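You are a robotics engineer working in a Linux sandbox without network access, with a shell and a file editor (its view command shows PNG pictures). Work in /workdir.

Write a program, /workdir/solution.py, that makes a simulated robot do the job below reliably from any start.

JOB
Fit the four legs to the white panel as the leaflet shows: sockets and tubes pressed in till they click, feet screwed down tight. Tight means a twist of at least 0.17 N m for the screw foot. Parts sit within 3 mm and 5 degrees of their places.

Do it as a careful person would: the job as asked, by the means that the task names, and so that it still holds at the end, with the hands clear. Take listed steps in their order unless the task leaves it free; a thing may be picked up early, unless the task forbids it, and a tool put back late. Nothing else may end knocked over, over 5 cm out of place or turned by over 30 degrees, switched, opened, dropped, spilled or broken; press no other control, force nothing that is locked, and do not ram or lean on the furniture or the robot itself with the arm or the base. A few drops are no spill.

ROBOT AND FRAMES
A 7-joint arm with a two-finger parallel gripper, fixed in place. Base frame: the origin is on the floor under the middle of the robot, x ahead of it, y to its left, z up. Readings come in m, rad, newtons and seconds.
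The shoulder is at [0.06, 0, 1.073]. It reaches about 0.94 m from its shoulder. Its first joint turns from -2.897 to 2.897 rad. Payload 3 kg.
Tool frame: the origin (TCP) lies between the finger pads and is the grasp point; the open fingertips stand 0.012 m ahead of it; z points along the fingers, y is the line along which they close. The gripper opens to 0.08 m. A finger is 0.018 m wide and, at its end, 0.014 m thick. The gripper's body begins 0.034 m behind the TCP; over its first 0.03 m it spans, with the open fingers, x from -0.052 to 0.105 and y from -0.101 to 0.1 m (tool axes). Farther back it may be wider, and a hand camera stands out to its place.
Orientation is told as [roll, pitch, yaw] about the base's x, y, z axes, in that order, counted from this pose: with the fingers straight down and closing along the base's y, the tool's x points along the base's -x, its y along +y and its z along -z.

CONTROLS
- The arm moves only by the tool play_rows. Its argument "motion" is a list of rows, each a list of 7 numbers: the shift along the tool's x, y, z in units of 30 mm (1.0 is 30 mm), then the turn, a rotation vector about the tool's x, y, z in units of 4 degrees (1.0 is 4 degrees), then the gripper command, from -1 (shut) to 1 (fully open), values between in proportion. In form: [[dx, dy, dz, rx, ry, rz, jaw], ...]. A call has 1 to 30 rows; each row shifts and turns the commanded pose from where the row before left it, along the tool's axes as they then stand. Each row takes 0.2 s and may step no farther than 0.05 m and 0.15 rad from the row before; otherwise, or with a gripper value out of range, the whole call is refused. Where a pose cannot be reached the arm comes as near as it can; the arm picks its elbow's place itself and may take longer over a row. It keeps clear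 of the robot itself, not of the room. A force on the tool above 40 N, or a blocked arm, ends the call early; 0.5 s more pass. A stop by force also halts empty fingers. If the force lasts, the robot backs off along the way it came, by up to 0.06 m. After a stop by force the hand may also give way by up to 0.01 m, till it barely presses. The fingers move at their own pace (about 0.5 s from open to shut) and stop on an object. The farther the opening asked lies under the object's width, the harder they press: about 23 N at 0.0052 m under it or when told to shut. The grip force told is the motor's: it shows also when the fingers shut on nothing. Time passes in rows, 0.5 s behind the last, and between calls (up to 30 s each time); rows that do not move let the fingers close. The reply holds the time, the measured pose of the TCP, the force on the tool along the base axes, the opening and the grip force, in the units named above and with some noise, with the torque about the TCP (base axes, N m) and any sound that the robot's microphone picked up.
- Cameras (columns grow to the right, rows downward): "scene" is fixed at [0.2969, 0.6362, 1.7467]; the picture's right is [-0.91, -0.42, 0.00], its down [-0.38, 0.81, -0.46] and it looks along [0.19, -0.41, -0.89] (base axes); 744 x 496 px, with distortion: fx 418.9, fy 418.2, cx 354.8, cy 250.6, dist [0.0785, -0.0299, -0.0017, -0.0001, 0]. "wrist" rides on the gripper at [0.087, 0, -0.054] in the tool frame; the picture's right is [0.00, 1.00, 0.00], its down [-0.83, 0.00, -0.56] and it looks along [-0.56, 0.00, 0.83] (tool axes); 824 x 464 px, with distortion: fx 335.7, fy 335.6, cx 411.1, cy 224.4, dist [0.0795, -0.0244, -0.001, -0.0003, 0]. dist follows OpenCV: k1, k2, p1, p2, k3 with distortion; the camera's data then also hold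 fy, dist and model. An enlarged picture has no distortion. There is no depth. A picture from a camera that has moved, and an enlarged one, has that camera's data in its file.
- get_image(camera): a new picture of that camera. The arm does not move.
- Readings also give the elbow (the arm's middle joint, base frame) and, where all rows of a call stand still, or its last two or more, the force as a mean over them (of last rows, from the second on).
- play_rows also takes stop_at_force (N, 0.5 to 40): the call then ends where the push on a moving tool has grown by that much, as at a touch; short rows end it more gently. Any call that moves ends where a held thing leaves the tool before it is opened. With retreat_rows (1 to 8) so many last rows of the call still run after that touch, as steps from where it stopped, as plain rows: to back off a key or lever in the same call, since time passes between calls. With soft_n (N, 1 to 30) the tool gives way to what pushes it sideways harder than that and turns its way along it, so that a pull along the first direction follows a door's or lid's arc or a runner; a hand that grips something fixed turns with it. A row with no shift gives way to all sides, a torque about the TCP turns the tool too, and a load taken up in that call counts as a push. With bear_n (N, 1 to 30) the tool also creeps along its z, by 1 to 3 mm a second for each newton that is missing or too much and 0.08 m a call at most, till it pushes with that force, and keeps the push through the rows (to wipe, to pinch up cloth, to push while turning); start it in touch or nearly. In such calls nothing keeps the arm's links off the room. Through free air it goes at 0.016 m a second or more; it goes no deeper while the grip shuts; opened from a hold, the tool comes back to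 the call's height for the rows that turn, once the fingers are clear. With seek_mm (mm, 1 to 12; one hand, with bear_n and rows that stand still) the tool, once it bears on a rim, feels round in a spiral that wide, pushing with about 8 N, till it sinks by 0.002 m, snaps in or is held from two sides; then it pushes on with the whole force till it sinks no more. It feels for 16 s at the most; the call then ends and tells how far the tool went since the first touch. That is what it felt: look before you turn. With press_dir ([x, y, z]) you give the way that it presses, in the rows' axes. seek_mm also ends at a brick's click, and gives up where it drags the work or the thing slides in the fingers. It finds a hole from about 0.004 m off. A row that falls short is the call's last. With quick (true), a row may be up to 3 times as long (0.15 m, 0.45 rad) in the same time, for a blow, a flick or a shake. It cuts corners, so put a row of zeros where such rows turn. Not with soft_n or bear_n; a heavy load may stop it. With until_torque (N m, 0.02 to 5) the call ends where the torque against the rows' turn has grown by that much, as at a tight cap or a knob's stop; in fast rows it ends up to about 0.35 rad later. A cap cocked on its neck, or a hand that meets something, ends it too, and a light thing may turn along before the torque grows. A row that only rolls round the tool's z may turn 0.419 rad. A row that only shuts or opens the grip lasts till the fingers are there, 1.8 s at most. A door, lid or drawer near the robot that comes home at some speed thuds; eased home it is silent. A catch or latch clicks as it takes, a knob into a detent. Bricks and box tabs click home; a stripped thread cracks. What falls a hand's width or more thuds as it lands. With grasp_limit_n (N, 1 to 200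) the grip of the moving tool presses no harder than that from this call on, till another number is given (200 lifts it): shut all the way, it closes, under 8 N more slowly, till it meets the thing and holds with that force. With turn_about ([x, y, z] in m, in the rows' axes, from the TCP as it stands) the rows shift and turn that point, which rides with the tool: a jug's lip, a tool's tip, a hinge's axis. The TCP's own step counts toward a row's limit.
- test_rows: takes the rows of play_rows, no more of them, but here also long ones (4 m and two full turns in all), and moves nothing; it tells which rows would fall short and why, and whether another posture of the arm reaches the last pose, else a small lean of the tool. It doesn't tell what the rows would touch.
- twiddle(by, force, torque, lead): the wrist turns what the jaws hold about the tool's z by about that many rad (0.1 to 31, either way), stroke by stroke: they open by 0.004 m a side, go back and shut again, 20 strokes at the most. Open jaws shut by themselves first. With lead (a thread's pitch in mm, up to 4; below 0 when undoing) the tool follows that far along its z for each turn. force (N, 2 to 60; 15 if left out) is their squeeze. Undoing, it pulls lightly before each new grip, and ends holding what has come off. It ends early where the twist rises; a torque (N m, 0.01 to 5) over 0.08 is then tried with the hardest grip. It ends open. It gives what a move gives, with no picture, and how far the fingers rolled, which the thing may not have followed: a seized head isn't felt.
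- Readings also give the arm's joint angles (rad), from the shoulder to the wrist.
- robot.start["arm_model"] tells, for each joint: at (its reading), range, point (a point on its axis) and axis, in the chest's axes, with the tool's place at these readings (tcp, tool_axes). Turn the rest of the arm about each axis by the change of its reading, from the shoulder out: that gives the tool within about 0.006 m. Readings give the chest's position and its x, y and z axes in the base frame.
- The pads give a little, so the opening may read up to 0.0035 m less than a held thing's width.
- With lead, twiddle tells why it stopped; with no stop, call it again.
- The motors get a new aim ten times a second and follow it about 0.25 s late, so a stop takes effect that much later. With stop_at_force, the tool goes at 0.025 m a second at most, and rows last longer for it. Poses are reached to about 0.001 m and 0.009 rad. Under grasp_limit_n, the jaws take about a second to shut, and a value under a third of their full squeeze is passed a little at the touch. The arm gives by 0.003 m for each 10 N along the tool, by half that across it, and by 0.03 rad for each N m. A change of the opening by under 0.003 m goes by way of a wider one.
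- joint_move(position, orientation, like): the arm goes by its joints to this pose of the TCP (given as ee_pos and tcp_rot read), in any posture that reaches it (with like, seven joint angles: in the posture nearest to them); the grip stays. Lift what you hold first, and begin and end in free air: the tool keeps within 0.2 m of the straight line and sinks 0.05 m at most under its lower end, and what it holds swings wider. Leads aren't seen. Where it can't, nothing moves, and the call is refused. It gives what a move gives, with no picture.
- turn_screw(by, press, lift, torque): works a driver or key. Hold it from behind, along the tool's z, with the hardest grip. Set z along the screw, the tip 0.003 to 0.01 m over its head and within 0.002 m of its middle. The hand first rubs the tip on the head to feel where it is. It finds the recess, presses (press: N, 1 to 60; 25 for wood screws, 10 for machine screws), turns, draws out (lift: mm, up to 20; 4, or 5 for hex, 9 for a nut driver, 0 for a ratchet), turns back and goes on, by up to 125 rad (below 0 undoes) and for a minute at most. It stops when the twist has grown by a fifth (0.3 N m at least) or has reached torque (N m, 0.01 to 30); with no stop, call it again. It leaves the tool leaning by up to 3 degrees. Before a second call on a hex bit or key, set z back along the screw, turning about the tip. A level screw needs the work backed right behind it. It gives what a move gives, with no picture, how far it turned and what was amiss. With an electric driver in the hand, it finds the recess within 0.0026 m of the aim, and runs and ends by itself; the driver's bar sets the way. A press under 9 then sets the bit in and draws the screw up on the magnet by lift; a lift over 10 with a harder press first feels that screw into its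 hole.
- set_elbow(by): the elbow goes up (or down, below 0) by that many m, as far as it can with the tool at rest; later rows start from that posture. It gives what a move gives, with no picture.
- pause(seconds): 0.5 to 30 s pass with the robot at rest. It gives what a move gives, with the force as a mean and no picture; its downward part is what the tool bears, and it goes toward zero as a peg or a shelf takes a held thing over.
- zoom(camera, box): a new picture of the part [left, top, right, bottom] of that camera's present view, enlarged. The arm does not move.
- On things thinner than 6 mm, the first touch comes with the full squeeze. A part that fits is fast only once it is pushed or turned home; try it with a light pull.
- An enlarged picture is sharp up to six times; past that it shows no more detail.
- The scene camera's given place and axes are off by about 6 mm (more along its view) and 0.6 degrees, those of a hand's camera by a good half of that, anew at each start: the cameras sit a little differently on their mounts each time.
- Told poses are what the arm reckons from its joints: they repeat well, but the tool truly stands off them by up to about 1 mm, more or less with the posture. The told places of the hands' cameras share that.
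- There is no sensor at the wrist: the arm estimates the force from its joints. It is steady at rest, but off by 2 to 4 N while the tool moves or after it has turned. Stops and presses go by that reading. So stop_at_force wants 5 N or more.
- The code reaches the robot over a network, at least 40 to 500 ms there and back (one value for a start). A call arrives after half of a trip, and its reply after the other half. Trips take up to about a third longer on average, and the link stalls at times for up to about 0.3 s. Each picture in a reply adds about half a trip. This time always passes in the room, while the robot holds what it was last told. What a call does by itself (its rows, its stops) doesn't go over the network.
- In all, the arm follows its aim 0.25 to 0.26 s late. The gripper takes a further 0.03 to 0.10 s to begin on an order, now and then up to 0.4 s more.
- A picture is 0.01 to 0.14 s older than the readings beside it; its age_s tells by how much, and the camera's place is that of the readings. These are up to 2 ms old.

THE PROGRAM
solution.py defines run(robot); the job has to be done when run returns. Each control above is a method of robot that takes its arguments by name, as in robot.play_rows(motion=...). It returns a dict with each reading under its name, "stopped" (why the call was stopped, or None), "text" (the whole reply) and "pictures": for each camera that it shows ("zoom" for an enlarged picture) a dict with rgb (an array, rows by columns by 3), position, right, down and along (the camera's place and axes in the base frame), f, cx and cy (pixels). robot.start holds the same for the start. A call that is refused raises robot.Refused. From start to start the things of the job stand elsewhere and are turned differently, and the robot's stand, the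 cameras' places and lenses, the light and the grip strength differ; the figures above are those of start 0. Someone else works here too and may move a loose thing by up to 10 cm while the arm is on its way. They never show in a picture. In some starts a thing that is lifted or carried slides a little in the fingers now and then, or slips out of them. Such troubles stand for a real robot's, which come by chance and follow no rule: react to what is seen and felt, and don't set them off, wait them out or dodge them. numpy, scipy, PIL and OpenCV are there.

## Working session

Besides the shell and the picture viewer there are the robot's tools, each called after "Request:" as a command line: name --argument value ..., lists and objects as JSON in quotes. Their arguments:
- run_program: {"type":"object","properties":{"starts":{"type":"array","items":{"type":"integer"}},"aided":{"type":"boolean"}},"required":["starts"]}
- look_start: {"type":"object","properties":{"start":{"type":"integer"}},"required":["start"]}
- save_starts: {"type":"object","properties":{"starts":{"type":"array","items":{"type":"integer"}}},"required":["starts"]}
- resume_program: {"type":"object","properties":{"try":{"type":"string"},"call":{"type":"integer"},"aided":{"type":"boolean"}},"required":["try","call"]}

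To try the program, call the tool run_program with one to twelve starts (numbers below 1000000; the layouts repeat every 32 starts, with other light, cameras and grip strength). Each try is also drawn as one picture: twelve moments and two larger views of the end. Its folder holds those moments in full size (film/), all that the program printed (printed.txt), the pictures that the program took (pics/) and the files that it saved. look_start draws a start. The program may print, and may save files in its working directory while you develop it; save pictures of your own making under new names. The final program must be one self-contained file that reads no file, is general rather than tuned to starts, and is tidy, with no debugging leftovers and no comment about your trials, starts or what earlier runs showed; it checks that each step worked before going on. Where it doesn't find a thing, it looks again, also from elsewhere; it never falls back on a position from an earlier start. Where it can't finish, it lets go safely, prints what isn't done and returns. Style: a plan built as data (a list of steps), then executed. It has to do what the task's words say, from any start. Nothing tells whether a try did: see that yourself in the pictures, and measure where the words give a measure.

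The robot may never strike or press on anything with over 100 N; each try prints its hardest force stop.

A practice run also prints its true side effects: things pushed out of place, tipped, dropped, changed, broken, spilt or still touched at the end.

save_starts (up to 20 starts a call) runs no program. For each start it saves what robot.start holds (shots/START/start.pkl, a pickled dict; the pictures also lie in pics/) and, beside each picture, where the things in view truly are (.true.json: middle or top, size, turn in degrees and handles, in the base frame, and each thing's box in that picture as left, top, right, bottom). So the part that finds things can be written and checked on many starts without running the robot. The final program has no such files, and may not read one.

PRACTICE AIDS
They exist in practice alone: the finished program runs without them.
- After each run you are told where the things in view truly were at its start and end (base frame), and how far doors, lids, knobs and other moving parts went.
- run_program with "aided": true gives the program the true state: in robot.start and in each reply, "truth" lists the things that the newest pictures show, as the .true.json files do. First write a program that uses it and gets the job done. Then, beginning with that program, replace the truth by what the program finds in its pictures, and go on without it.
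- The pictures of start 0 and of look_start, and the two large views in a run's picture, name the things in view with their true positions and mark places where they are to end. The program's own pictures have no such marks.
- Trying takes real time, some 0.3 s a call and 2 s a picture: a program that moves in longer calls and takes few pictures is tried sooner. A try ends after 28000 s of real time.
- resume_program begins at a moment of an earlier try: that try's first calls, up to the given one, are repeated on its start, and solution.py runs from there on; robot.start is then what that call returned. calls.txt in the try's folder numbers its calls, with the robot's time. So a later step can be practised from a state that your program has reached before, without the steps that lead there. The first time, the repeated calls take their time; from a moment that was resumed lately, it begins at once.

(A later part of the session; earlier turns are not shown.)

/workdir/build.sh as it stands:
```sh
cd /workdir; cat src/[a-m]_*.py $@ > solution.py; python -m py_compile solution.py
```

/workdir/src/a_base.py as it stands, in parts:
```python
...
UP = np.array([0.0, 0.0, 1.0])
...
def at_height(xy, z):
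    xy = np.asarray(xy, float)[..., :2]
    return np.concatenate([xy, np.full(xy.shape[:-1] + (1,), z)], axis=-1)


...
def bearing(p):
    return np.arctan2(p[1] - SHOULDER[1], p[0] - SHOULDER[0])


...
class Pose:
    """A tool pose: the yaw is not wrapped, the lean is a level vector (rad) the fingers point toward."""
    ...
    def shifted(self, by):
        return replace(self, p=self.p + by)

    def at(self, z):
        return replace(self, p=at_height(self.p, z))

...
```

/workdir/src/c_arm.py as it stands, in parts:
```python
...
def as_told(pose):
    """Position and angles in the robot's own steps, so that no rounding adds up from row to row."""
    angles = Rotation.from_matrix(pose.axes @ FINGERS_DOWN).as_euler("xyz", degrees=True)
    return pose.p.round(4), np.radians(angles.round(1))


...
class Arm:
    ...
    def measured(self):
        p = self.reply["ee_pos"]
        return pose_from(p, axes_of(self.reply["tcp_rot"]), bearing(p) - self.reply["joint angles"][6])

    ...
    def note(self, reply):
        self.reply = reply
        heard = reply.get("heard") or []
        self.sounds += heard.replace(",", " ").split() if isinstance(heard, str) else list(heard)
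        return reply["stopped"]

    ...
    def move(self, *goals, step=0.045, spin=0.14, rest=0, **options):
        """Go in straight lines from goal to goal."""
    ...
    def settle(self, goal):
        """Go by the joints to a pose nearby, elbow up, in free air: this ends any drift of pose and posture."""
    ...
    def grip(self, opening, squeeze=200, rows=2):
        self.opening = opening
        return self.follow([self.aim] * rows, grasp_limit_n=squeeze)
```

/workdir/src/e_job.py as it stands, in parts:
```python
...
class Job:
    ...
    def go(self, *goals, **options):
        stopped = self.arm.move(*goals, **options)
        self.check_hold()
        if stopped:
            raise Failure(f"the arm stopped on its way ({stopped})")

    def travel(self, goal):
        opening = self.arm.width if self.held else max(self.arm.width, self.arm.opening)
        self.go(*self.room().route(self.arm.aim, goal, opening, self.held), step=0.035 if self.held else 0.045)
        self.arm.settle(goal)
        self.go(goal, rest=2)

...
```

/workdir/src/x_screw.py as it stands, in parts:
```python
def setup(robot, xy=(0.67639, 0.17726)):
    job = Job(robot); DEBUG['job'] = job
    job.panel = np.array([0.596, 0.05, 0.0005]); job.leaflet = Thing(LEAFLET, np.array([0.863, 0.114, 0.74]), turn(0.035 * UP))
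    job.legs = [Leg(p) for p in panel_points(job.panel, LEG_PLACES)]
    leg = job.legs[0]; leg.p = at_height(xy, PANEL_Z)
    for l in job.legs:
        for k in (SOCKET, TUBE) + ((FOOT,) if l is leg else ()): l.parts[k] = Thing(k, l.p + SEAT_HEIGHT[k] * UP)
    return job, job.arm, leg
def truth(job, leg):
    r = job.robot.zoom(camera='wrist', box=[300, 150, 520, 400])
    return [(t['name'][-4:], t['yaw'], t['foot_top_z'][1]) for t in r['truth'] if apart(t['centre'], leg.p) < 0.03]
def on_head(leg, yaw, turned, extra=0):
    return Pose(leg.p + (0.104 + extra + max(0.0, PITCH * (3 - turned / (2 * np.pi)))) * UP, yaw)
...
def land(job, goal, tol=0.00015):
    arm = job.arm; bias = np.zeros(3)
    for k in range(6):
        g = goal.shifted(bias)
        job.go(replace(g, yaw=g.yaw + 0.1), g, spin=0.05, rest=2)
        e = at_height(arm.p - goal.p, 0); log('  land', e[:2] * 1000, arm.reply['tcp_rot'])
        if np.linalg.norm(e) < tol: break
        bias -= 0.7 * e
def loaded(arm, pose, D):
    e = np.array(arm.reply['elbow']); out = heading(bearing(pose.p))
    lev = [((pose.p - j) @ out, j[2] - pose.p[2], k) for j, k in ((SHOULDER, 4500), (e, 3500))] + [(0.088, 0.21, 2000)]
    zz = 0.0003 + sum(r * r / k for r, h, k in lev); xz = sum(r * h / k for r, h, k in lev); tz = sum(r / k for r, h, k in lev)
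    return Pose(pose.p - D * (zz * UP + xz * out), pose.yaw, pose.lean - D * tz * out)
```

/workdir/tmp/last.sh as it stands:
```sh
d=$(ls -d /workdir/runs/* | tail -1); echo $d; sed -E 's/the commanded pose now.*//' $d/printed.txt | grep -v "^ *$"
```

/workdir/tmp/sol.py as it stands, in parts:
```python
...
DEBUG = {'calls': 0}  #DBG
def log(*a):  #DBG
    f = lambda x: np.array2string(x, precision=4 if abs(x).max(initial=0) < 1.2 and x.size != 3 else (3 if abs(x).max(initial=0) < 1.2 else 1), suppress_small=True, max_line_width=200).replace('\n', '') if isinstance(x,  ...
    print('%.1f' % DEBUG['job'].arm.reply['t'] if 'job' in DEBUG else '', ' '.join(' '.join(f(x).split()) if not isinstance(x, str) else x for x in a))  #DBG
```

Request:
run_program --starts '[1]' --aided true

```text
start 1: the program ran to its end; ended at 140 s after 147 calls; force stops 0; side effects: none; picture: runs/036_start1/film.png
truly, at the start (base frame, m): leg socket middle [0.498, 0.498, 0.758], turned -14.0 degrees; leg tube middle [0.65, -0.367, 0.784], turned 4.0 degrees; screw foot middle [0.633, -0.475, 0.756], turned 21.0 degrees; leg socket middle [0.716, 0.484, 0.758], turned 97.0 degrees; leg tube middle [0.728, -0.341, 0.784], turned -26.0 degrees; screw foot middle [0.531, -0.194, 0.756], turned 174.0 degrees; leg socket middle [0.697, 0.349, 0.758], turned 83.0 degrees; leg tube middle [0.815, -0.154, 0.784], turned -96.0 degrees; screw foot middle [0.454, -0.366, 0.756], turned -66.0 degrees; leg socket middle [0.475, 0.362, 0.758], turned 152.0 degrees; leg tube middle [0.641, -0.26, 0.784], turned -145.0 degrees; screw foot middle [0.44, -0.189, 0.756], turned -14.0 degrees
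truly, at the end (base frame, m): leg socket middle [0.498, 0.498, 0.758], turned -14.0 degrees; leg tube middle [0.65, -0.367, 0.784], turned 4.0 degrees; screw foot middle [0.633, -0.475, 0.756], turned 21.0 degrees; leg socket middle [0.716, 0.484, 0.758], turned 97.0 degrees; leg tube middle [0.728, -0.341, 0.784], turned -26.0 degrees; screw foot middle [0.531, -0.194, 0.756], turned 174.0 degrees; leg socket middle [0.697, 0.349, 0.758], turned 83.0 degrees; leg tube middle [0.815, -0.154, 0.784], turned -96.0 degrees; screw foot middle [0.454, -0.366, 0.756], turned -66.0 degrees; leg socket middle [0.475, 0.362, 0.758], turned 152.0 degrees; leg tube middle [0.641, -0.26, 0.784], turned -145.0 degrees; screw foot middle [0.44, -0.189, 0.756], turned -14.0 degrees; bottom panel middle [0.596, 0.05, 0.749], turned -90.0 degrees; leaflet middle [0.861, 0.115, 0.873], turned -88.0 degrees
```

```bash
cd /workdir && bash tmp/last.sh
```

```text
/workdir/runs/036_start1
y
x 0 0 0 -2 -2 -2 -2 -2 -2 -2 -2 -2 -2 -2 -2 -2 -6 -2 -2 -2 -2 -3 -2 -2 -3 -2 -3 -2 -2 -3 -2 -2 -3 0 -1 -1 -1 -1 -1 2
y -6 -6 -6 9 8 9 9 9 9 9 9 8 9 8 9 8 21 13 13 13 13 13 13 13 13 13 13 13 13 13 13 13 13 5 8 8 8 8 8 -6
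z -3 -3 -3 -2 -2 -2 -2 -2 -2 -2 -2 -2 -2 -2 -2 -2 -2 -2 -2 -2 -2 -2 -2 -2 -2 -2 -2 -2 -2 -2 -2 -2 -2 -1 -1 -1 -1 -1 -1 -1
yaw 0 0 0 0 0 0 0 0 0 0 0 0 0 0 0 0 0 0 0 0 0 0 0 0 0 0 0 0 0 0 0 0 0 0 0 0 0 0 0 0
q1 0 0 0 2 2 2 2 2 2 2 2 2 2 2 2 2 4 2 2 2 2 2 2 2 2 2 2 2 2 2 2 2 2 2 2 2 2 2 2 0
q3 0 0 0 2 2 2 2 2 2 2 2 2 2 2 2 2 2 2 2 2 2 2 2 2 2 2 2 2 2 2 2 2 2 2 2 2 2 2 2 2
roll.02
x 2 2 2 -6 -5 -5 -5 0 2 2 2 3 3 3 3 3 4 4 4 4 5 4 5 5 5 5 5 3 4 4
y -5 -6 -6 -1 -1 0 -1 10 2 2 1 0 0 0 0 0 -1 -1 -2 -1 -2 -2 -2 -2 -3 -3 -3 -4 -4 -4
z -1 -1 -1 -4 -2 -2 -2 0 -1 -1 -1 -1 -1 -1 -1 -2 -1 -1 -1 -1 -1 -2 -2 -2 -2 -2 -3 0 -1 0
yaw 2 0 3 -2 2 3 0 -3 1 3 0 -1 2 -3 2 5 3 4 1 4 0 2 0 2 -3 0 3 0 2 -2
q1 0 3 5 10 12 15 19 22 26 28 31 35 38 42 43 47 50 52 56 59 63 66 70 71 75 78 80 85 87 90
q3 0 -3 -7 -10 -14 -17 -21 -24 -28 -29 -35 -38 -40 -45 -47 -50 -54 -57 -61 -64 -68 -71 -75 -78 -82 -85 -89 -92 -96 -99
roll.1
x 3 3 3 2 2 1 2 -5 0 -4 2 5 4 5 4 3 1 1 2 2 2 -3 -3 -1 -1 0 1 1 0 1
y -2 0 -2 3 2 6 4 -4 7 -3 4 -3 1 -1 0 5 -5 1 -2 -1 0 4 5 6 3 3 -5 -3 2 0
z -3 -3 5 0 -1 -2 -2 -4 7 4 6 2 2 2 -4 -3 -2 2 4 5 6 5 1 4 4 6 -1 1 2 1
yaw 3 4 5 -2 4 -1 2 -3 1 2 0 -1 0 -2 1 0 -2 1 2 0 3 0 0 3 -5 -3 -2 3 4 5
q1 0 -17 -35 -51 -68 -84 -103 -120 -136 -155 -171 -190 -206 -227 -244 -260 -279 -295 -314 -330 -353 -365 -382 -400 -415 -435 -426 -443 -459 -476
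q3 0 17 36 54 73 92 110 129 146 166 185 202 221 242 262 281 298 317 337 354 377 392 412 431 448 468 455 474 494 513
rollsoft
x 0 1 1 1 2 2 2 2 3 2 2 2 2 3 2 2 -3 4 0 5 4 6 -5 5
y 1 -6 -1 -3 -5 -4 -5 -3 -6 -2 -3 1 -1 -3 -6 -8 -4 -4 5 -3 2 -5 5 -3
z -1 1 3 3 2 3 2 2 2 2 2 -2 -3 -3 -5 -5 -4 -4 3 0 0 1 0 3
yaw -3 -1 -2 6 -3 0 0 -1 -2 -4 2 1 0 2 -1 -2 2 -1 -1 -6 2 -8 1 -3
q1 0 14 35 47 63 79 95 108 126 142 156 171 189 203 218 234 250 271 286 300 316 332 348 363
q3 0 -17 -36 -50 -69 -85 -103 -118 -137 -153 -169 -186 -204 -219 -237 -254 -270 -291 -307 -324 -340 -359 -375 -392
ysoft
x 4 4 4 4 4 -5 -4 -4 -4 -4 -4 1 1 1 1 1 1 -11 -10 -11
y 0 0 0 0 0 6 6 6 6 6 6 15 14 14 14 14 14 19 19 19
z 3 3 3 3 3 3 3 3 3 3 3 0 0 0 0 0 0 1 2 2
yaw 0 0 0 0 0 0 0 0 0 0 0 0 0 0 0 0 0 0 0 0
q1 0 0 0 0 0 2 2 2 2 2 2 2 2 2 2 2 2 4 4 4
q3 0 0 0 0 0 1 1 1 1 1 1 1 1 1 1 1 1 1 1 1
```

```bash
cd /workdir && cat > tmp/e.py <<'EOF'
def run(robot):
    job = Job(robot); DEBUG['job'] = job; arm = job.arm
    P = Pose(np.array([0.676, 0.178, 0.87]), 0.3)
    arm.move(P.at(1.0), P); arm.settle(P); arm.move(P, rest=3)
    q0 = np.array(arm.reply['joint angles']); print(q0, (arm.p - P.p) * 1e4)
    def jm(dyaw, dq1=0, dp=(0, 0, 0)):
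        q = q0.copy(); q[6] -= dyaw; q[0] += dq1; t = arm.reply['t']
        arm.note(robot.joint_move(position=(P.p + dp).tolist(), orientation=[0, 0, P.yaw + dyaw], like=q.tolist()))
        print(dyaw, dq1, dp, '%.1f' % (arm.reply['t'] - t), ((arm.p - P.p) * 1e4).round().astype(int), arm.reply['tcp_rot'], ((np.array(arm.reply['joint angles']) - q) * 1000).round().astype(int))
    for d in (1, -1, 1, -1, 2, -2, 2, -2, 0): jm(d)
    for k in range(1, 9): jm((-1) ** k, 0.0002 * k)
    for k in range(1, 13): jm((-1) ** k, 0.0003 * k, (0, round(0.0003 * k * 0.62, 4), 0))
    print(' ' * 3000)
EOF
bash build.sh src/x_screw.py tmp/e.py
```

```text
(no output)
```

Request:
run_program --starts '[1]' --aided true

```text
start 1: the program ran to its end; ended at 118 s after 32 calls; force stops 0; side effects: none; picture: runs/037_start1/film.png
truly, at the start (base frame, m): leg socket middle [0.498, 0.498, 0.758], turned -14.0 degrees; leg tube middle [0.65, -0.367, 0.784], turned 4.0 degrees; screw foot middle [0.633, -0.475, 0.756], turned 21.0 degrees; leg socket middle [0.716, 0.484, 0.758], turned 97.0 degrees; leg tube middle [0.728, -0.341, 0.784], turned -26.0 degrees; screw foot middle [0.531, -0.194, 0.756], turned 174.0 degrees; leg socket middle [0.697, 0.349, 0.758], turned 83.0 degrees; leg tube middle [0.815, -0.154, 0.784], turned -96.0 degrees; screw foot middle [0.454, -0.366, 0.756], turned -66.0 degrees; leg socket middle [0.475, 0.362, 0.758], turned 152.0 degrees; leg tube middle [0.641, -0.26, 0.784], turned -145.0 degrees; screw foot middle [0.44, -0.189, 0.756], turned -14.0 degrees
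truly, at the end (base frame, m): leg socket middle [0.498, 0.498, 0.758], turned -14.0 degrees; leg tube middle [0.65, -0.367, 0.784], turned 4.0 degrees; screw foot middle [0.633, -0.475, 0.756], turned 21.0 degrees; leg socket middle [0.716, 0.484, 0.758], turned 97.0 degrees; leg tube middle [0.728, -0.341, 0.784], turned -26.0 degrees; screw foot middle [0.531, -0.194, 0.756], turned 174.0 degrees; leg socket middle [0.697, 0.349, 0.758], turned 83.0 degrees; leg tube middle [0.815, -0.154, 0.784], turned -96.0 degrees; screw foot middle [0.454, -0.366, 0.756], turned -66.0 degrees; leg socket middle [0.475, 0.362, 0.758], turned 152.0 degrees; leg tube middle [0.641, -0.26, 0.784], turned -145.0 degrees; screw foot middle [0.44, -0.189, 0.756], turned -14.0 degrees; bottom panel middle [0.596, 0.05, 0.749], turned -90.0 degrees; leaflet middle [0.861, 0.115, 0.873], turned -88.0 degrees
```

```bash
cd /workdir && bash tmp/last.sh
```

```text
/workdir/runs/037_start1
[ 0.387  0.538 -0.113  1.862  0.082  0.745 -0.07 ] [-1. -2. -5.]
1 0 (0, 0, 0) 2.2 [ 1 -5  1] [-0.002, 0.0, 1.306] [-5 -2  5  0 -2  2 -5]
-1 0 (0, 0, 0) 3.7 [ 3 -1  1] [-0.002, -0.004, -0.702] [ 11   1 -13  -3   5   5  -1]
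1 0 (0, 0, 0) 3.6 [ 2  0 -2] [0.002, -0.002, 1.302] [-12   1  10  -5   0   5  -3]
-1 0 (0, 0, 0) 3.6 [ 1 -4 -4] [0.0, -0.003, -0.704] [-3  0  3  0 -3 -1  5]
2 0 (0, 0, 0) 5.0 [ 2  0 -6] [0.0, 0.0, 2.298] [-40   0  43  -3 -28   2  19]
-2 0 (0, 0, 0) 6.3 [-2  4  0] [0.0, -0.005, -1.702] [ 18   1 -20  -3  11   5  -5]
2 0 (0, 0, 0) 6.2 [-4 -2  3] [0.0, 0.003, 2.3] [-33  -2  36   0 -28   2  17]
-2 0 (0, 0, 0) 6.3 [-3 -2  3] [0.0, -0.005, -1.696] [ 28   1 -30  -3  19   5 -15]
0 0 (0, 0, 0) 3.6 [-3  1  2] [-0.002, 0.001, 0.3] [-7  0  8 -3 -5  5  4]
-1 0.0002 (0, 0, 0) 2.3 [-3 -2  6] [-0.002, 0.0, -0.702] [ 23   1 -25  -1  21   5 -12]
1 0.0004 (0, 0, 0) 3.8 [-1 -3  2] [0.0, 0.002, 1.3] [-7  0  7 -1 -3  4  0]
-1 0.0006000000000000001 (0, 0, 0) 3.6 [-8 -1  1] [-0.002, -0.002, -0.698] [ 8 -2 -9  0  7  2 -5]
1 0.0008 (0, 0, 0) 3.6 [5 1 0] [0.0, 0.0, 1.3] [-20   0  20  -3 -10   4   5]
-1 0.001 (0, 0, 0) 3.6 [ 3  3 -2] [0.0, -0.004, -0.698] [ 8  0 -9 -1  5  0 -5]
1 0.0012000000000000001 (0, 0, 0) 3.7 [ 3  2 -4] [0.001, 0.0, 1.302] [-14   1  15  -5  -7   7   2]
-1 0.0014 (0, 0, 0) 3.6 [ 4  6 -2] [0.0, -0.002, -0.7] [-4  0  5 -1 -2  2  2]
1 0.0016 (0, 0, 0) 3.6 [ 4 -2 -3] [0.002, -0.002, 1.297] [-3  1  0 -3  7  5 -3]
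-1 0.0003 (0, 0.0002, 0) 3.6 [ 2  3 -3] [0.001, -0.004, -0.698] [ 14   0 -16   0  12  -1  -8]
1 0.0006 (0, 0.0004, 0) 3.7 [-2  8 -1] [0.002, -0.002, 1.297] [-14   0  14  -3  -3   4   4]
-1 0.0009 (0, 0.0006, 0) 3.6 [0 5 2] [-0.002, 0.0, -0.7] [ 17   1 -20  -3  17   7 -10]
1 0.0012 (0, 0.0007, 0) 3.6 [3 8 2] [0.0, 0.002, 1.299] [-8  0  8 -5 -5  5  5]
-1 0.0014999999999999998 (0, 0.0009, 0) 3.6 [1 3 0] [0.0, -0.002, -0.698] [-2  0  0 -1  2  2 -1]
1 0.0018 (0, 0.0011, 0) 3.7 [ 3 10  1] [0.002, 0.0, 1.3] [ 0  1  0 -5  5  5 -3]
-1 0.0021 (0, 0.0013, 0) 3.6 [ 4 15  2] [0.0, -0.003, -0.703] [ 11   1 -11  -3   9   2  -1]
1 0.0024 (0, 0.0015, 0) 3.6 [ 6 15  0] [0.002, -0.002, 1.299] [-10   1  10  -5   0   5   2]
-1 0.0026999999999999997 (0, 0.0017, 0) 3.6 [-1 18 -1] [0.0, 0.002, -0.702] [ 1  1 -2 -5  7  5  0]
1 0.0029999999999999996 (0, 0.0019, 0) 3.6 [ 5 22 -3] [0.002, 0.002, 1.299] [-20   3  20  -8 -14   7  12]
-1 0.0032999999999999995 (0, 0.002, 0) 3.6 [-3 20 -2] [0.002, -0.002, -0.7] [ 22   1 -23  -1  19   0 -10]
1 0.0036 (0, 0.0022, 0) 3.6 [ 0 20  0] [0.002, -0.002, 1.3] [-2  1  0 -5  7  5 -3]
```

```bash
cd /workdir && cat >> src/x_screw.py <<'EOF'
def swing(arm, goal):
    p, angles = as_told(goal)
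    like = np.array(arm.reply['joint angles']); like[6] -= goal.yaw - arm.aim.yaw
    stopped = arm.note(arm.robot.joint_move(position=p.tolist(), orientation=angles.tolist(), like=like.tolist()))
    arm.aim = arm.measured() if stopped else goal
    return ((np.array(arm.reply['joint angles']) - like) * 1000)[[0, 2]], stopped
EOF
cat > tmp/e.py <<'EOF'
def run(robot):
    job, arm, leg = setup(robot, (0.6759, 0.1783))
    b = bearing(leg.p); arm.opening = 0.056
    hi, lo = b + 3.1, b - 1.5
    start = on_head(leg, hi, 0)
    job.travel(start.at(0.906)); job.go(start, step=0.005); land(job, start)
    job.go(arm.aim, rest=3); idle = arm.force; p0 = start.p
    def rep(*s): log(*s, (arm.p - arm.aim.at(arm.aim.p[2]).p * UP - at_height(p0, 0)) * 1000, arm.force - idle, arm.reply['moment'], arm.reply['tcp_rot'], arm.width, arm.sounds)
    arm.grip(0, squeeze=4, rows=5); rep('g')
    for k in range(16):
        r = swing(arm, on_head(leg, lo, 4.6) if k % 2 == 0 else on_head(leg, hi - 0.3, 0.3)); rep(*r)
        if arm.sounds: break
    log(truth(job, leg))
    print(' ' * 3000)
EOF
bash build.sh src/x_screw.py tmp/e.py
```

```text
(no output)
```

Request:
resume_program --try "028_start1" --call 230 --aided true

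```text
start 1: the program ran to its end; ended at 433 s after 15 calls; force stops 0; side effects: plinth foot2 is still touched; picture: runs/038_start1/film.png
truly, at the start (base frame, m): leg socket middle [0.498, 0.498, 0.758], turned -14.0 degrees; leg tube middle [0.65, -0.367, 0.784], turned 4.0 degrees; screw foot middle [0.633, -0.475, 0.756], turned 21.0 degrees; leg socket middle [0.716, 0.484, 0.758], turned 97.0 degrees; leg tube middle [0.728, -0.341, 0.784], turned -26.0 degrees; screw foot middle [0.531, -0.194, 0.756], turned 174.0 degrees; leg socket middle [0.697, 0.349, 0.758], turned 83.0 degrees; leg tube middle [0.815, -0.154, 0.784], turned -96.0 degrees; screw foot middle [0.454, -0.366, 0.756], turned -66.0 degrees; leg socket middle [0.475, 0.362, 0.758], turned 152.0 degrees; leg tube middle [0.641, -0.26, 0.784], turned -145.0 degrees; screw foot middle [0.44, -0.189, 0.756], turned -14.0 degrees
truly, at the end (base frame, m): leg socket middle [0.515, -0.078, 0.766], turned -90.0 degrees; leg tube middle [0.675, 0.178, 0.807], turned -35.0 degrees; screw foot middle [0.633, -0.475, 0.756], turned 21.0 degrees; leg socket middle [0.515, 0.178, 0.766], turned 90.0 degrees; leg tube middle [0.515, 0.178, 0.807], turned -41.0 degrees; screw foot middle [0.531, -0.194, 0.756], turned 174.0 degrees; leg socket middle [0.675, 0.178, 0.766], turned -91.0 degrees; leg tube middle [0.515, -0.078, 0.807], turned -82.0 degrees; screw foot middle [0.675, 0.178, 0.858], turned 7.0 degrees; leg socket middle [0.675, -0.078, 0.766], turned 180.0 degrees; leg tube middle [0.675, -0.078, 0.807], turned -2.0 degrees; screw foot middle [0.44, -0.189, 0.756], turned -14.0 degrees; bottom panel middle [0.595, 0.05, 0.749], turned -90.0 degrees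; leaflet middle [0.861, 0.115, 0.873], turned -88.0 degrees
```

```bash
cd /workdir && bash tmp/last.sh
```

```text
/workdir/runs/038_start1
412.1   land [-0.4 0.5] [-0.002, 0.002, -2.897]
414.1   land [ 0.3 -0.4] [-0.002, 0.0, -2.897]
416.0   land [ 0.2 -0.5] [-0.002, 0.0, -2.897]
417.9   land [0.1 0.6] [0.0, 0.0, -2.899]
419.8   land [-0.3 -0.2] [0.0, -0.002, -2.901]
421.8   land [ 0. -0.1] [0.0, -0.002, -2.897]
425.4 g [ 0.1 -0.3 -0.2] [ 0.01 -0.2 -0.03] [0.42, -0.7, 0.07] [0.0, -0.002, -2.897] 0.0477 []
432.5 [ 3. -5.] None [ 0. 0.1 -0.104] [ 1.1 4.3 -4.2] [0.09, -0.06, -0.02] [-0.002, 0.0, -1.215] 0.0475 ['pop']
432.5 [('tube', -35.0, 0.851), ('cket', -91.0, 0.784), ('foot', 7.0, 0.874)]
```

```bash
cd /workdir && cat > tmp/e.py <<'EOF'
def run(robot):
    job, arm, leg = setup(robot, (0.6759, 0.1782))
    b = bearing(leg.p); arm.opening = 0.056
    hi = b + 1.5
    start = on_head(leg, hi, 0)
    job.travel(start.at(0.906)); job.go(start, step=0.005)
    p0 = start.p
    def rep(*s): log(*s, (arm.p - arm.aim.p * UP - at_height(p0, 0)) * 1000, arm.force - idle, arm.reply['tcp_rot'], arm.width, arm.sounds)
    for yaw in hi + np.array([0, -0.785, -1.57, -2.36, -3.14]):
        job.go(replace(start, yaw=yaw), rest=3); job.go(arm.aim, rest=5); idle = arm.force; rep('free', yaw)
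        arm.grip(0, squeeze=3, rows=5); job.go(arm.aim, rest=5); rep('  g')
        arm.grip(0.056, rows=3); job.go(arm.aim, rest=5); rep('  open')
    job.go(start); land(job, start)
    F = []
    for k in range(1, 11):
        swing(arm, on_head(leg, hi - 0.3 * k, 0.3 * k)); arm.note(robot.pause(seconds=1)); F.append(arm.force)
    job.go(start); land(job, start); job.go(arm.aim, rest=5); idle = arm.force
    arm.grip(0, squeeze=4, rows=5); rep('g')
    for k in range(1, 11):
        r = swing(arm, on_head(leg, hi - 0.3 * k, 0.3 * k)); arm.note(robot.pause(seconds=1)); idle = F[k - 1]; rep(*r)
    log(truth(job, leg))
    print(' ' * 3000)
EOF
bash build.sh src/x_screw.py tmp/e.py
```

```text
(no output)
```

Request:
resume_program --try "028_start1" --call 230 --aided true

```text
start 1: the program ran to its end; ended at 553 s after 86 calls; force stops 0; side effects: plinth foot2 is still touched; picture: runs/039_start1/film.png
truly, at the start (base frame, m): leg socket middle [0.498, 0.498, 0.758], turned -14.0 degrees; leg tube middle [0.65, -0.367, 0.784], turned 4.0 degrees; screw foot middle [0.633, -0.475, 0.756], turned 21.0 degrees; leg socket middle [0.716, 0.484, 0.758], turned 97.0 degrees; leg tube middle [0.728, -0.341, 0.784], turned -26.0 degrees; screw foot middle [0.531, -0.194, 0.756], turned 174.0 degrees; leg socket middle [0.697, 0.349, 0.758], turned 83.0 degrees; leg tube middle [0.815, -0.154, 0.784], turned -96.0 degrees; screw foot middle [0.454, -0.366, 0.756], turned -66.0 degrees; leg socket middle [0.475, 0.362, 0.758], turned 152.0 degrees; leg tube middle [0.641, -0.26, 0.784], turned -145.0 degrees; screw foot middle [0.44, -0.189, 0.756], turned -14.0 degrees
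truly, at the end (base frame, m): leg socket middle [0.515, -0.078, 0.766], turned -90.0 degrees; leg tube middle [0.675, 0.178, 0.807], turned -35.0 degrees; screw foot middle [0.633, -0.475, 0.756], turned 21.0 degrees; leg socket middle [0.515, 0.178, 0.766], turned 90.0 degrees; leg tube middle [0.515, 0.178, 0.807], turned -41.0 degrees; screw foot middle [0.531, -0.194, 0.756], turned 174.0 degrees; leg socket middle [0.675, 0.178, 0.766], turned -91.0 degrees; leg tube middle [0.515, -0.078, 0.807], turned -82.0 degrees; screw foot middle [0.675, 0.178, 0.859], turned 98.0 degrees; leg socket middle [0.675, -0.078, 0.766], turned 180.0 degrees; leg tube middle [0.675, -0.078, 0.807], turned -3.0 degrees; screw foot middle [0.44, -0.189, 0.756], turned -14.0 degrees; bottom panel middle [0.595, 0.05, 0.749], turned -90.0 degrees; leaflet middle [0.861, 0.115, 0.873], turned -88.0 degrees
```

```bash
cd /workdir && bash tmp/last.sh
```

```text
/workdir/runs/039_start1
410.3 free 1.782 [0.3 0.2 0.3] [0. 0. 0.] [0.002, 0.0, 1.785] 0.0557 []
414.4   g [0. 0.1 0.3] [0.49 0.61 0.31] [0.0, 0.0, 1.78] 0.048 []
417.8   open [0. 0.1 0.3] [0.74 0.9 0.31] [0.0, 0.0, 1.78] 0.0561 []
422.1 free 0.9966 [-0.2 0.1 0.2] [0. 0. 0.] [0.003, 0.004, 1.0] 0.0561 []
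426.1   g [-0.1 0. 0.2] [0.14 0.17 0.03] [0.002, 0.004, 1.0] 0.0488 []
429.4   open [-0.1 0. 0.2] [-0.1 0.17 0.26] [0.002, 0.004, 1.0] 0.0559 []
433.7 free 0.2116 [0.3 0.1 0.2] [0. 0. 0.] [0.003, -0.002, 0.213] 0.0559 []
437.8   g [0.3 0.1 0.2] [-0.25 0.05 0.11] [0.003, -0.002, 0.213] 0.048 []
440.8   open [0.3 0.1 0.2] [-0.3 -0.08 -0.04] [0.003, -0.002, 0.213] 0.0559 []
445.3 free -0.5784 [0.2 0. 0.5] [0. 0. 0.] [0.003, 0.002, -0.576] 0.0559 []
449.4   g [0.2 0. 0.5] [-0.12 -0.13 -0.24] [0.003, 0.002, -0.576] 0.0486 []
452.6   open [0.2 0. 0.5] [-0.04 0.18 0.01] [0.003, 0.002, -0.576] 0.0557 []
456.9 free -1.358 [0.1 0. 0.4] [0. 0. 0.] [-0.002, 0.003, -1.356] 0.0557 []
460.9   g [0. 0. 0.4] [-0.25 -0.8 0.05] [-0.002, 0.003, -1.356] 0.048 []
464.2   open [0.1 0.1 0.4] [ 0.01 -0.94 0.13] [-0.002, 0.003, -1.356] 0.0559 []
471.4   land [0. 0.1] [-0.002, 0.003, 1.787]
509.0   land [0. 0.3] [-0.004, 0.002, 1.782]
510.9   land [ 0.1 -0.2] [-0.004, 0.002, 1.779]
512.8   land [0.3 0.1] [0.002, -0.004, 1.784]
514.8   land [-0.4 -0.1] [0.0, -0.004, 1.784]
516.7   land [ 0. -0.2] [0.0, -0.004, 1.784]
518.7   land [ 0. -0.1] [0.0, -0.004, 1.782]
522.7 g [ 0. -0.1 -0.3] [-0.02 -0.05 -0.24] [0.0, -0.004, 1.784] 0.048 []
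525.8 [ 29. -35.] None [ 0. -0.2 -0.257] [-0.29 -1.14 0.96] [0.002, 0.0, 1.482] 0.048 []
528.8 [ 30. -35.] None [ 0. 0. -0.314] [0.43 0.08 0.01] [0.002, 0.0, 1.182] 0.048 []
531.8 [ 30. -35.] None [ 0. 0. -0.27] [-1.11 -0.19 -0.41] [0.002, -0.002, 0.881] 0.048 []
534.8 [ 33. -36.] None [ 0. -0.2 -0.027] [-0.2 -0.4 1.5] [0.002, -0.002, 0.581] 0.048 []
537.9 [ 17. -21.] None [ 0.1 -0.3 0.016] [ 0.61 -1.1 0.69] [0.003, -0.002, 0.284] 0.048 []
540.9 [ 14. -16.] None [ 0.1 -0.2 0.059] [-0.37 -1.12 0.44] [0.003, 0.0, -0.019] 0.048 []
543.9 [ 23. -25.] None [0.2 0. 0.003] [-0.98 0.16 0.02] [0.0, 0.002, -0.318] 0.0477 ['pop']
546.9 [ 32. -33.] None [ 0.2 -0.1 0.046] [-0.51 -0.51 -0.39] [0.0, 0.004, -0.614] 0.0477 ['pop']
550.0 [ 29. -35.] None [-0.1 0.1 -0.211] [ 0.36 -0.75 -0.1 ] [0.001, 0.003, -0.917] 0.0477 ['pop']
553.0 [ 35. -38.] None [ 0. -0.2 -0.268] [ 1.4 0.8 -0.4] [0.002, 0.005, -1.216] 0.0477 ['pop']
553.0 [('tube', -35.0, 0.851), ('cket', -91.0, 0.784), ('foot', 98.0, 0.875)]
```

```bash
cd /workdir && cat > tmp/e.py <<'EOF'
def run(robot):
    job, arm, leg = setup(robot, (0.6759, 0.1782))
    b = bearing(leg.p); arm.opening = 0.056
    hi, lo = b + 3.1, b - 1.5
    start = on_head(leg, hi, 0)
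    job.travel(start.at(0.906)); job.go(start, step=0.005); land(job, start, 0.00025)
    job.go(arm.aim, rest=3); idle = arm.force; p0 = start.p
    def rep(*s): log(*s, (arm.p - p0) * 1000, arm.force - idle, arm.reply['moment'], arm.reply['tcp_rot'], arm.width, arm.sounds)
    arm.grip(0, squeeze=4, rows=5); rep('g')
    arm.grip(0, squeeze=200, rows=3); rep('G')
    D = 17
    job.go(loaded(arm, start, D), rest=4); rep('down')
    for k in range(10):
        r = swing(arm, loaded(arm, on_head(leg, lo, 4.6) if k % 2 == 0 else on_head(leg, hi - 0.3, 0.3), D)); rep(*r)
        if arm.sounds: break
    log(truth(job, leg))
    print(' ' * 3000)
EOF
bash build.sh src/x_screw.py tmp/e.py
```

```text
(no output)
```

Request:
resume_program --try "028_start1" --call 230 --aided true

```text
start 1: the program ran to its end; ended at 426 s after 12 calls; force stops 0; side effects: plinth foot2 is still touched; picture: runs/040_start1/film.png
truly, at the start (base frame, m): leg socket middle [0.498, 0.498, 0.758], turned -14.0 degrees; leg tube middle [0.65, -0.367, 0.784], turned 4.0 degrees; screw foot middle [0.633, -0.475, 0.756], turned 21.0 degrees; leg socket middle [0.716, 0.484, 0.758], turned 97.0 degrees; leg tube middle [0.728, -0.341, 0.784], turned -26.0 degrees; screw foot middle [0.531, -0.194, 0.756], turned 174.0 degrees; leg socket middle [0.697, 0.349, 0.758], turned 83.0 degrees; leg tube middle [0.815, -0.154, 0.784], turned -96.0 degrees; screw foot middle [0.454, -0.366, 0.756], turned -66.0 degrees; leg socket middle [0.475, 0.362, 0.758], turned 152.0 degrees; leg tube middle [0.641, -0.26, 0.784], turned -145.0 degrees; screw foot middle [0.44, -0.189, 0.756], turned -14.0 degrees
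truly, at the end (base frame, m): leg socket middle [0.515, -0.078, 0.766], turned -90.0 degrees; leg tube middle [0.675, 0.178, 0.807], turned -34.0 degrees; screw foot middle [0.633, -0.475, 0.756], turned 21.0 degrees; leg socket middle [0.515, 0.178, 0.766], turned 90.0 degrees; leg tube middle [0.515, 0.178, 0.807], turned -41.0 degrees; screw foot middle [0.531, -0.194, 0.756], turned 174.0 degrees; leg socket middle [0.675, 0.178, 0.766], turned -90.0 degrees; leg tube middle [0.515, -0.078, 0.807], turned -82.0 degrees; screw foot middle [0.675, 0.178, 0.858], turned 8.0 degrees; leg socket middle [0.675, -0.078, 0.766], turned 180.0 degrees; leg tube middle [0.675, -0.078, 0.807], turned -3.0 degrees; screw foot middle [0.44, -0.189, 0.756], turned -14.0 degrees; bottom panel middle [0.595, 0.05, 0.749], turned -90.0 degrees; leaflet middle [0.861, 0.115, 0.873], turned -88.0 degrees
```

```bash
cd /workdir && bash tmp/last.sh
```

```text
/workdir/runs/040_start1
412.1   land [ 0. -0.1] [0.003, 0.0, -2.901]
415.8 g [-0.1 0. 0.3] [0. 0.07 0.07] [0.31, -0.81, 0.08] [0.001, 0.0, -2.901] 0.0477 []
417.1 G [-0.1 -0.1 0.3] [0.03 0.13 0.07] [0.26, -0.77, 0.08] [0.001, 0.0, -2.901] 0.0473 []
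418.8 down [ 0.1 -0.1 0.2] [-0.3 -0.4 12.9] [0.12, -0.82, 0.05] [0.0, 0.002, -2.901] 0.0473 []
425.9 [ 21. -23.] None [-0.1 0.1 -2.4] [-0.3 3.9 10.1] [-0.07, 0.0, -0.02] [0.0, -0.002, -1.213] 0.0473 ['pop']
425.9 [('tube', -34.0, 0.851), ('cket', -90.0, 0.784), ('foot', 8.0, 0.874)]
```

```bash
cd /workdir && grep -v "^ *$" runs/024_start1/printed.txt | cut -c1-150 | tail -16; grep -v "^ *$" runs/023_start1/printed.txt | sed -n 4p;  grep -v "^ *$" runs/021_start1/printed.txt | cut -c1-150 | tail -5; cat > tmp/e.py <<'EOF'
def run(robot):
    job, arm, leg = setup(robot, (0.6759, 0.1782))
    b = bearing(leg.p); arm.opening = 0.056
    hi, lo = b + 3.1, b - 1.5
    start = on_head(leg, hi, 0)
    job.travel(start.at(0.906)); job.go(start, step=0.005); land(job, start, 0.00025)
    job.go(arm.aim, rest=3); idle = arm.force; p0 = start.p
    def rep(*s): log(*s, (arm.p - p0) * 1000, arm.force - idle, arm.reply['moment'], arm.reply['tcp_rot'], arm.width, arm.sounds)
    arm.grip(0, squeeze=4, rows=5); rep('g')
    arm.grip(0, squeeze=200, rows=3); rep('G')
    D = 17
    job.go(loaded(arm, start, D), rest=4); rep('down')
    arm.note(robot.pause(seconds=10)); rep('wait')
    for k in range(1, 24):
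        r = swing(arm, loaded(arm, on_head(leg, hi - 0.2 * k, 0.2 * k), D)); rep(k, r[0])
        if arm.sounds: print(arm.reply['text']); break
    log(truth(job, leg))
    print(' ' * 3000)
EOF
bash build.sh src/x_screw.py tmp/e.py
```

```text
[('foot', -52.0, [0.835, 0.867]), ('cket', 179.0, [0.748, 0.784]), ('tube', -146.0, [0.763, 0.851])]
t 264.0 [0.5158, -0.078, 0.8636] [0.0, 0.003, 0.372] F [-1.2, 0.8, 3.6] Mz 0.2 0.0471 12.4  
t 264.9 [0.5158, -0.0779, 0.8635] [-0.001, 0.005, 0.335] F [-0.7, 0.6, 3.6] Mz 0.25 0.0471 12.4  
t 265.8 [0.5158, -0.0779, 0.8635] [0.0, 0.003, 0.29] F [-0.8, 1.1, 4.2] Mz 0.31 0.0471 11.9  
t 266.7 [0.5158, -0.0779, 0.8635] [0.0, 0.004, 0.251] F [-0.4, 0.1, 0.3] Mz 0.36 0.0471 11.6  
t 267.7 [0.5157, -0.0779, 0.8635] [0.0, 0.004, 0.209] F [-0.4, 0.4, 0.1] Mz 0.36 0.0471 12.3  
t 268.6 [0.5157, -0.0779, 0.8635] [0.0, 0.003, 0.171] F [0.0, -0.1, 0.4] Mz 0.42 0.0471 12.2  
t 269.5 [0.5157, -0.0779, 0.8634] [0.0, 0.003, 0.131] F [0.1, 0.6, 0.4] Mz 0.42 0.0471 12.4  
t 270.4 [0.5159, -0.0778, 0.8634] [0.0, 0.003, 0.098] F [0.9, -0.4, -0.2] Mz 0.69 0.0471 12.0  
t 271.9 [0.5161, -0.0778, 0.8634] [0.0, 0.004, 0.056] F [0.0, -0.5, 0.0] Mz 0.52 0.0475 11.4  
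t 272.9 [0.5161, -0.0779, 0.8634] [0.0, 0.002, 0.016] F [-0.1, 1.0, -0.3] Mz 0.61 0.048 12.6  
t 274.3 [0.5162, -0.0778, 0.8634] [0.0, 0.002, -0.024] F [-0.1, 0.5, -0.2] Mz 0.46 0.0482 11.5  
t 275.2 [0.5166, -0.0779, 0.8633] [0.0, 0.0, -0.065] F [0.9, 0.5, 0.1] Mz 0.48 0.0484 12.1  
t 276.1 [0.5165, -0.078, 0.8633] [0.0, 0.0, -0.105] F [0.9, 0.8, -0.3] Mz 0.4 0.0484 12.4  
t 277.1 [0.5166, -0.078, 0.8632] [0.0, 0.0, -0.146] F [0.4, 1.4, 0.4] Mz 0.38 0.0484 12.8  
[('foot', -68.0, [0.835, 0.867]), ('cket', 179.0, [0.748, 0.784]), ('tube', -147.0, [0.763, 0.851])]
(0.139, 0.03, 0.0473, '') (0.103, 0.01, 0.0473, '') (0.059, -0.01, 0.0473, '') (0.023, -0.05, 0.0473, '') (-0.014, 0.01, 0.0473, '') (-0.054, 0.05, 0.0473, '') (-0.09, 0.05, 0.0473, '') (-0.134, 0.06, 0.0473, '') (-0.171, 0.07, 0.0473, '') (-0.21, 0.16, 0.0473, '') (-0.251, 0.21, 0.0473, '') (-0.293, 0.24, 0.0473, '') (-0.328, 0.25, 0.0473, '') (-0.372, 0.33, 0.0471, '') (-0.4, 0.42, 0.0469, '') (-0.438, 0.71, 0.0471, '') (-0.471, 0.84, 0.0473, '') (-0.513, 0.7, 0.0475, '') (-0.553, 0.6, 0.0477, '') (-0.601, 0.55, 0.0482, '') (-0.639, 0.56, 0.0482, '') (-0.681, 0.55, 0.0482, '') [('foot', -69.0, [0.835, 0.867]), ('cket', 178.0, [0.748, 0.784]), ('tube', -147.0, [0.763, 0.851])]
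grip 94.8 [0.516, -0.078, 0.8726] [0.002, 0.0, 1.501] F [2.14, -2.74, 0.2] Mz 0.02 0.0486 2.5  
roll 97.0 [0.5158, -0.0782, 0.8723] [0.0, -0.002, 0.496] F [0.4, -0.6, -0.9] Mz 0.0 0.0482 1.6  
roll 98.2 [0.5154, -0.0782, 0.8723] [0.001, -0.002, 0.316] F [1.0, 1.1, -0.9] Mz -0.13 0.0473 0.9  stopped in row 3: the held thing left the tool; the
roll 100.3 [0.5152, -0.0781, 0.8719] [0.005, -0.002, -0.688] F [1.6, 1.7, -2.5] Mz -0.11 0.0473 2.1 pop 
[('foot', [0.515, -0.079, 0.858], 6.0, 1), ('cket', [0.516, -0.078, 0.766], 179.0, 1), ('tube', [0.515, -0.078, 0.807], -146.0, 1)]
```

Request:
resume_program --try "028_start1" --call 230 --aided true

```text
start 1: the program ran to its end; ended at 433 s after 14 calls; force stops 0; side effects: plinth foot2 is still touched; picture: runs/041_start1/film.png
truly, at the start (base frame, m): leg socket middle [0.498, 0.498, 0.758], turned -14.0 degrees; leg tube middle [0.65, -0.367, 0.784], turned 4.0 degrees; screw foot middle [0.633, -0.475, 0.756], turned 21.0 degrees; leg socket middle [0.716, 0.484, 0.758], turned 97.0 degrees; leg tube middle [0.728, -0.341, 0.784], turned -26.0 degrees; screw foot middle [0.531, -0.194, 0.756], turned 174.0 degrees; leg socket middle [0.697, 0.349, 0.758], turned 83.0 degrees; leg tube middle [0.815, -0.154, 0.784], turned -96.0 degrees; screw foot middle [0.454, -0.366, 0.756], turned -66.0 degrees; leg socket middle [0.475, 0.362, 0.758], turned 152.0 degrees; leg tube middle [0.641, -0.26, 0.784], turned -145.0 degrees; screw foot middle [0.44, -0.189, 0.756], turned -14.0 degrees
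truly, at the end (base frame, m): leg socket middle [0.515, -0.078, 0.766], turned -90.0 degrees; leg tube middle [0.675, 0.178, 0.807], turned -34.0 degrees; screw foot middle [0.633, -0.475, 0.756], turned 21.0 degrees; leg socket middle [0.515, 0.178, 0.766], turned 90.0 degrees; leg tube middle [0.515, 0.178, 0.807], turned -41.0 degrees; screw foot middle [0.531, -0.194, 0.756], turned 174.0 degrees; leg socket middle [0.675, 0.178, 0.766], turned -90.0 degrees; leg tube middle [0.515, -0.078, 0.807], turned -82.0 degrees; screw foot middle [0.675, 0.178, 0.86], turned -101.0 degrees; leg socket middle [0.675, -0.078, 0.766], turned 180.0 degrees; leg tube middle [0.675, -0.078, 0.807], turned -2.0 degrees; screw foot middle [0.44, -0.189, 0.756], turned -14.0 degrees; bottom panel middle [0.595, 0.05, 0.749], turned -90.0 degrees; leaflet middle [0.861, 0.115, 0.873], turned -88.0 degrees
```

```bash
cd /workdir && bash tmp/last.sh
```

```text
/workdir/runs/041_start1
412.1   land [-0.4 0.5] [0.001, -0.002, -2.897]
414.1   land [0. 0.] [0.001, -0.004, -2.895]
417.7 g [ 0.4 -0.1 0. ] [0.03 0.1 0.1 ] [0.29, -0.67, 0.16] [0.002, -0.004, -2.902] 0.0477 []
419.0 G [ 0.4 -0.1 0. ] [0.1 0.31 0.26] [0.3, -0.71, 0.16] [0.002, -0.004, -2.902] 0.0473 []
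420.8 down [ 0.3 0. -0.1] [-0.4 -0.3 13. ] [0.18, -0.68, 0.21] [0.003, 0.003, -2.903] 0.0473 []
431.5 wait [ 0.4 0.1 -0.1] [-0.2 -0.4 12.8] [0.24, -0.78, 0.21] [0.003, 0.005, -2.901] 0.0473 []
432.7 1 [ 7. -7.] [ 0.5 0. -0.3] [-0.7 -1.1 12. ] [0.36, -0.93, 0.1] [0.002, 0.002, -3.103] 0.0473 ['pop']
t: 432.7
ee_pos: [0.6764, 0.1782, 0.8707]
tcp_rot: [0.002, 0.002, -3.103]
wrist_force: [-0.9, -6.1, 16.0]
moment: [0.36, -0.93, 0.1]
width: 0.0473
grip_force: 20.0
joint angles: [-0.14, 0.59, 0.457, 1.848, -0.358, 0.785, -2.674]
elbow: [0.3001, 0.003, 1.2941]
chest position: [-0.0003, -0.0001, 1.0729]
chest axes: [[1.0, 0.0, 0.0003], [0.0, 1.0, 0.0001], [-0.0003, -0.0001, 1.0]]
heard: pop
432.7 [('tube', -34.0, 0.851), ('cket', -90.0, 0.784), ('foot', -101.0, 0.876)]
```

```bash
cd /workdir && cat > tmp/e.py <<'EOF'
def run(robot):
    job, arm, leg = setup(robot, (0.6759, 0.1782))
    b = bearing(leg.p); arm.opening = 0.056
    hi, lo = b + 3.1, b - 1.1
    start = on_head(leg, hi, 0)
    job.travel(start.at(0.906)); job.go(start, step=0.005); land(job, start, 0.00025)
    job.go(arm.aim, rest=3); idle = arm.force; p0 = start.p
    def rep(*s): log(*s, (arm.p - p0) * 1000, arm.force - idle, arm.reply['moment'], arm.reply['tcp_rot'], arm.width, arm.sounds)
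    arm.grip(0, squeeze=4, rows=5); rep('g')
    arm.grip(0, squeeze=200, rows=3); rep('G')
    D = 22
    job.go(loaded(arm, start, D), rest=4); rep('down')
    for a in [1, 2, 3, 4, 3, 2, 1, 0.3] * 3:
        job.go(loaded(arm, on_head(leg, hi - a, a), D)); rep(a)
        if arm.sounds: break
    log(truth(job, leg))
    print(' ' * 3000)
EOF
bash build.sh src/x_screw.py tmp/e.py
```

```text
(no output)
```

Request:
resume_program --try "028_start1" --call 230 --aided true

```text
start 1: the program ran to its end; ended at 424 s after 13 calls; force stops 0; side effects: plinth foot2 is still touched; picture: runs/042_start1/film.png
truly, at the start (base frame, m): leg socket middle [0.498, 0.498, 0.758], turned -14.0 degrees; leg tube middle [0.65, -0.367, 0.784], turned 4.0 degrees; screw foot middle [0.633, -0.475, 0.756], turned 21.0 degrees; leg socket middle [0.716, 0.484, 0.758], turned 97.0 degrees; leg tube middle [0.728, -0.341, 0.784], turned -26.0 degrees; screw foot middle [0.531, -0.194, 0.756], turned 174.0 degrees; leg socket middle [0.697, 0.349, 0.758], turned 83.0 degrees; leg tube middle [0.815, -0.154, 0.784], turned -96.0 degrees; screw foot middle [0.454, -0.366, 0.756], turned -66.0 degrees; leg socket middle [0.475, 0.362, 0.758], turned 152.0 degrees; leg tube middle [0.641, -0.26, 0.784], turned -145.0 degrees; screw foot middle [0.44, -0.189, 0.756], turned -14.0 degrees
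truly, at the end (base frame, m): leg socket middle [0.515, -0.078, 0.766], turned -90.0 degrees; leg tube middle [0.675, 0.178, 0.807], turned -34.0 degrees; screw foot middle [0.633, -0.475, 0.756], turned 21.0 degrees; leg socket middle [0.515, 0.178, 0.766], turned 90.0 degrees; leg tube middle [0.515, 0.178, 0.807], turned -41.0 degrees; screw foot middle [0.531, -0.194, 0.756], turned 174.0 degrees; leg socket middle [0.675, 0.178, 0.766], turned -90.0 degrees; leg tube middle [0.515, -0.078, 0.807], turned -82.0 degrees; screw foot middle [0.675, 0.178, 0.86], turned -146.0 degrees; leg socket middle [0.675, -0.078, 0.766], turned 180.0 degrees; leg tube middle [0.675, -0.078, 0.807], turned -2.0 degrees; screw foot middle [0.44, -0.189, 0.756], turned -14.0 degrees; bottom panel middle [0.595, 0.05, 0.749], turned -90.0 degrees; leaflet middle [0.861, 0.115, 0.873], turned -88.0 degrees
```

```bash
cd /workdir && bash tmp/last.sh
```

```text
/workdir/runs/042_start1
412.1   land [0.2 0.2] [0.003, 0.0, -2.897]
414.1   land [0.1 0.1] [0.003, 0.0, -2.902]
417.7 g [ 0.1 -0.1 0.5] [0.06 0.11 0. ] [0.28, -0.69, 0.16] [0.002, 0.0, -2.902] 0.0477 []
419.0 G [ 0.1 -0.1 0.5] [0.02 0.46 0.18] [0.29, -0.75, 0.15] [0.002, 0.0, -2.902] 0.0473 []
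420.8 down [ 0. -0.3 0.4] [-0.2 -0.2 18. ] [0.13, -0.7, 0.16] [0.0, 0.004, -2.902] 0.0471 []
423.1 1 [ 0.1 -0.3 0. ] [-1.1 -1.4 16.9] [0.32, -0.59, 0.0] [0.0, 0.0, 2.386] 0.0471 ['pop']
423.1 [('tube', -34.0, 0.851), ('cket', -90.0, 0.784), ('foot', -146.0, 0.876)]
```

```bash
cd /workdir && cat > tmp/e.py <<'EOF'
def run(robot):
    job, arm, leg = setup(robot, (0.6759, 0.1782))
    b = bearing(leg.p); arm.opening = 0.066
    start = on_head(leg, 0, 0).shifted(np.array([0, 0.003, 0]))
    job.travel(start.at(0.906)); job.go(start, step=0.005); land(job, start, 0.00025)
    job.go(arm.aim, rest=3); arm.note(robot.pause(seconds=2)); idle = arm.force; p0 = arm.p
    def rep(*s): log(*s, (arm.p - p0) * 1000, arm.force - idle, arm.width, arm.reply['grip_force'], arm.sounds)
    n = 0
    for w in np.arange(0.0556, 0.049, -0.0003):
        arm.grip(w, squeeze=7, rows=3); arm.note(robot.pause(seconds=2)); rep(w)
        n += bool(arm.sounds)
        if n > 2: break
    arm.grip(0.066); arm.note(robot.pause(seconds=2)); rep('open')
    log(truth(job, leg))
    print(' ' * 3000)
EOF
bash build.sh src/x_screw.py tmp/e.py
```

```text
(no output)
```

Request:
resume_program --try "028_start1" --call 230 --aided true

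```text
start 1: the program ran to its end; ended at 479 s after 41 calls; force stops 0; side effects: none; picture: runs/043_start1/film.png
truly, at the start (base frame, m): leg socket middle [0.498, 0.498, 0.758], turned -14.0 degrees; leg tube middle [0.65, -0.367, 0.784], turned 4.0 degrees; screw foot middle [0.633, -0.475, 0.756], turned 21.0 degrees; leg socket middle [0.716, 0.484, 0.758], turned 97.0 degrees; leg tube middle [0.728, -0.341, 0.784], turned -26.0 degrees; screw foot middle [0.531, -0.194, 0.756], turned 174.0 degrees; leg socket middle [0.697, 0.349, 0.758], turned 83.0 degrees; leg tube middle [0.815, -0.154, 0.784], turned -96.0 degrees; screw foot middle [0.454, -0.366, 0.756], turned -66.0 degrees; leg socket middle [0.475, 0.362, 0.758], turned 152.0 degrees; leg tube middle [0.641, -0.26, 0.784], turned -145.0 degrees; screw foot middle [0.44, -0.189, 0.756], turned -14.0 degrees
truly, at the end (base frame, m): leg socket middle [0.515, -0.078, 0.766], turned -90.0 degrees; leg tube middle [0.675, 0.178, 0.807], turned -34.0 degrees; screw foot middle [0.633, -0.475, 0.756], turned 21.0 degrees; leg socket middle [0.515, 0.178, 0.766], turned 90.0 degrees; leg tube middle [0.515, 0.178, 0.807], turned -41.0 degrees; screw foot middle [0.531, -0.194, 0.756], turned 174.0 degrees; leg socket middle [0.675, 0.178, 0.766], turned -90.0 degrees; leg tube middle [0.515, -0.078, 0.807], turned -82.0 degrees; screw foot middle [0.675, 0.178, 0.86], turned -89.0 degrees; leg socket middle [0.675, -0.078, 0.766], turned 180.0 degrees; leg tube middle [0.675, -0.078, 0.807], turned -2.0 degrees; screw foot middle [0.44, -0.189, 0.756], turned -14.0 degrees; leaflet middle [0.861, 0.115, 0.873], turned -88.0 degrees; bottom panel middle [0.595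, 0.05, 0.749], turned -90.0 degrees
```

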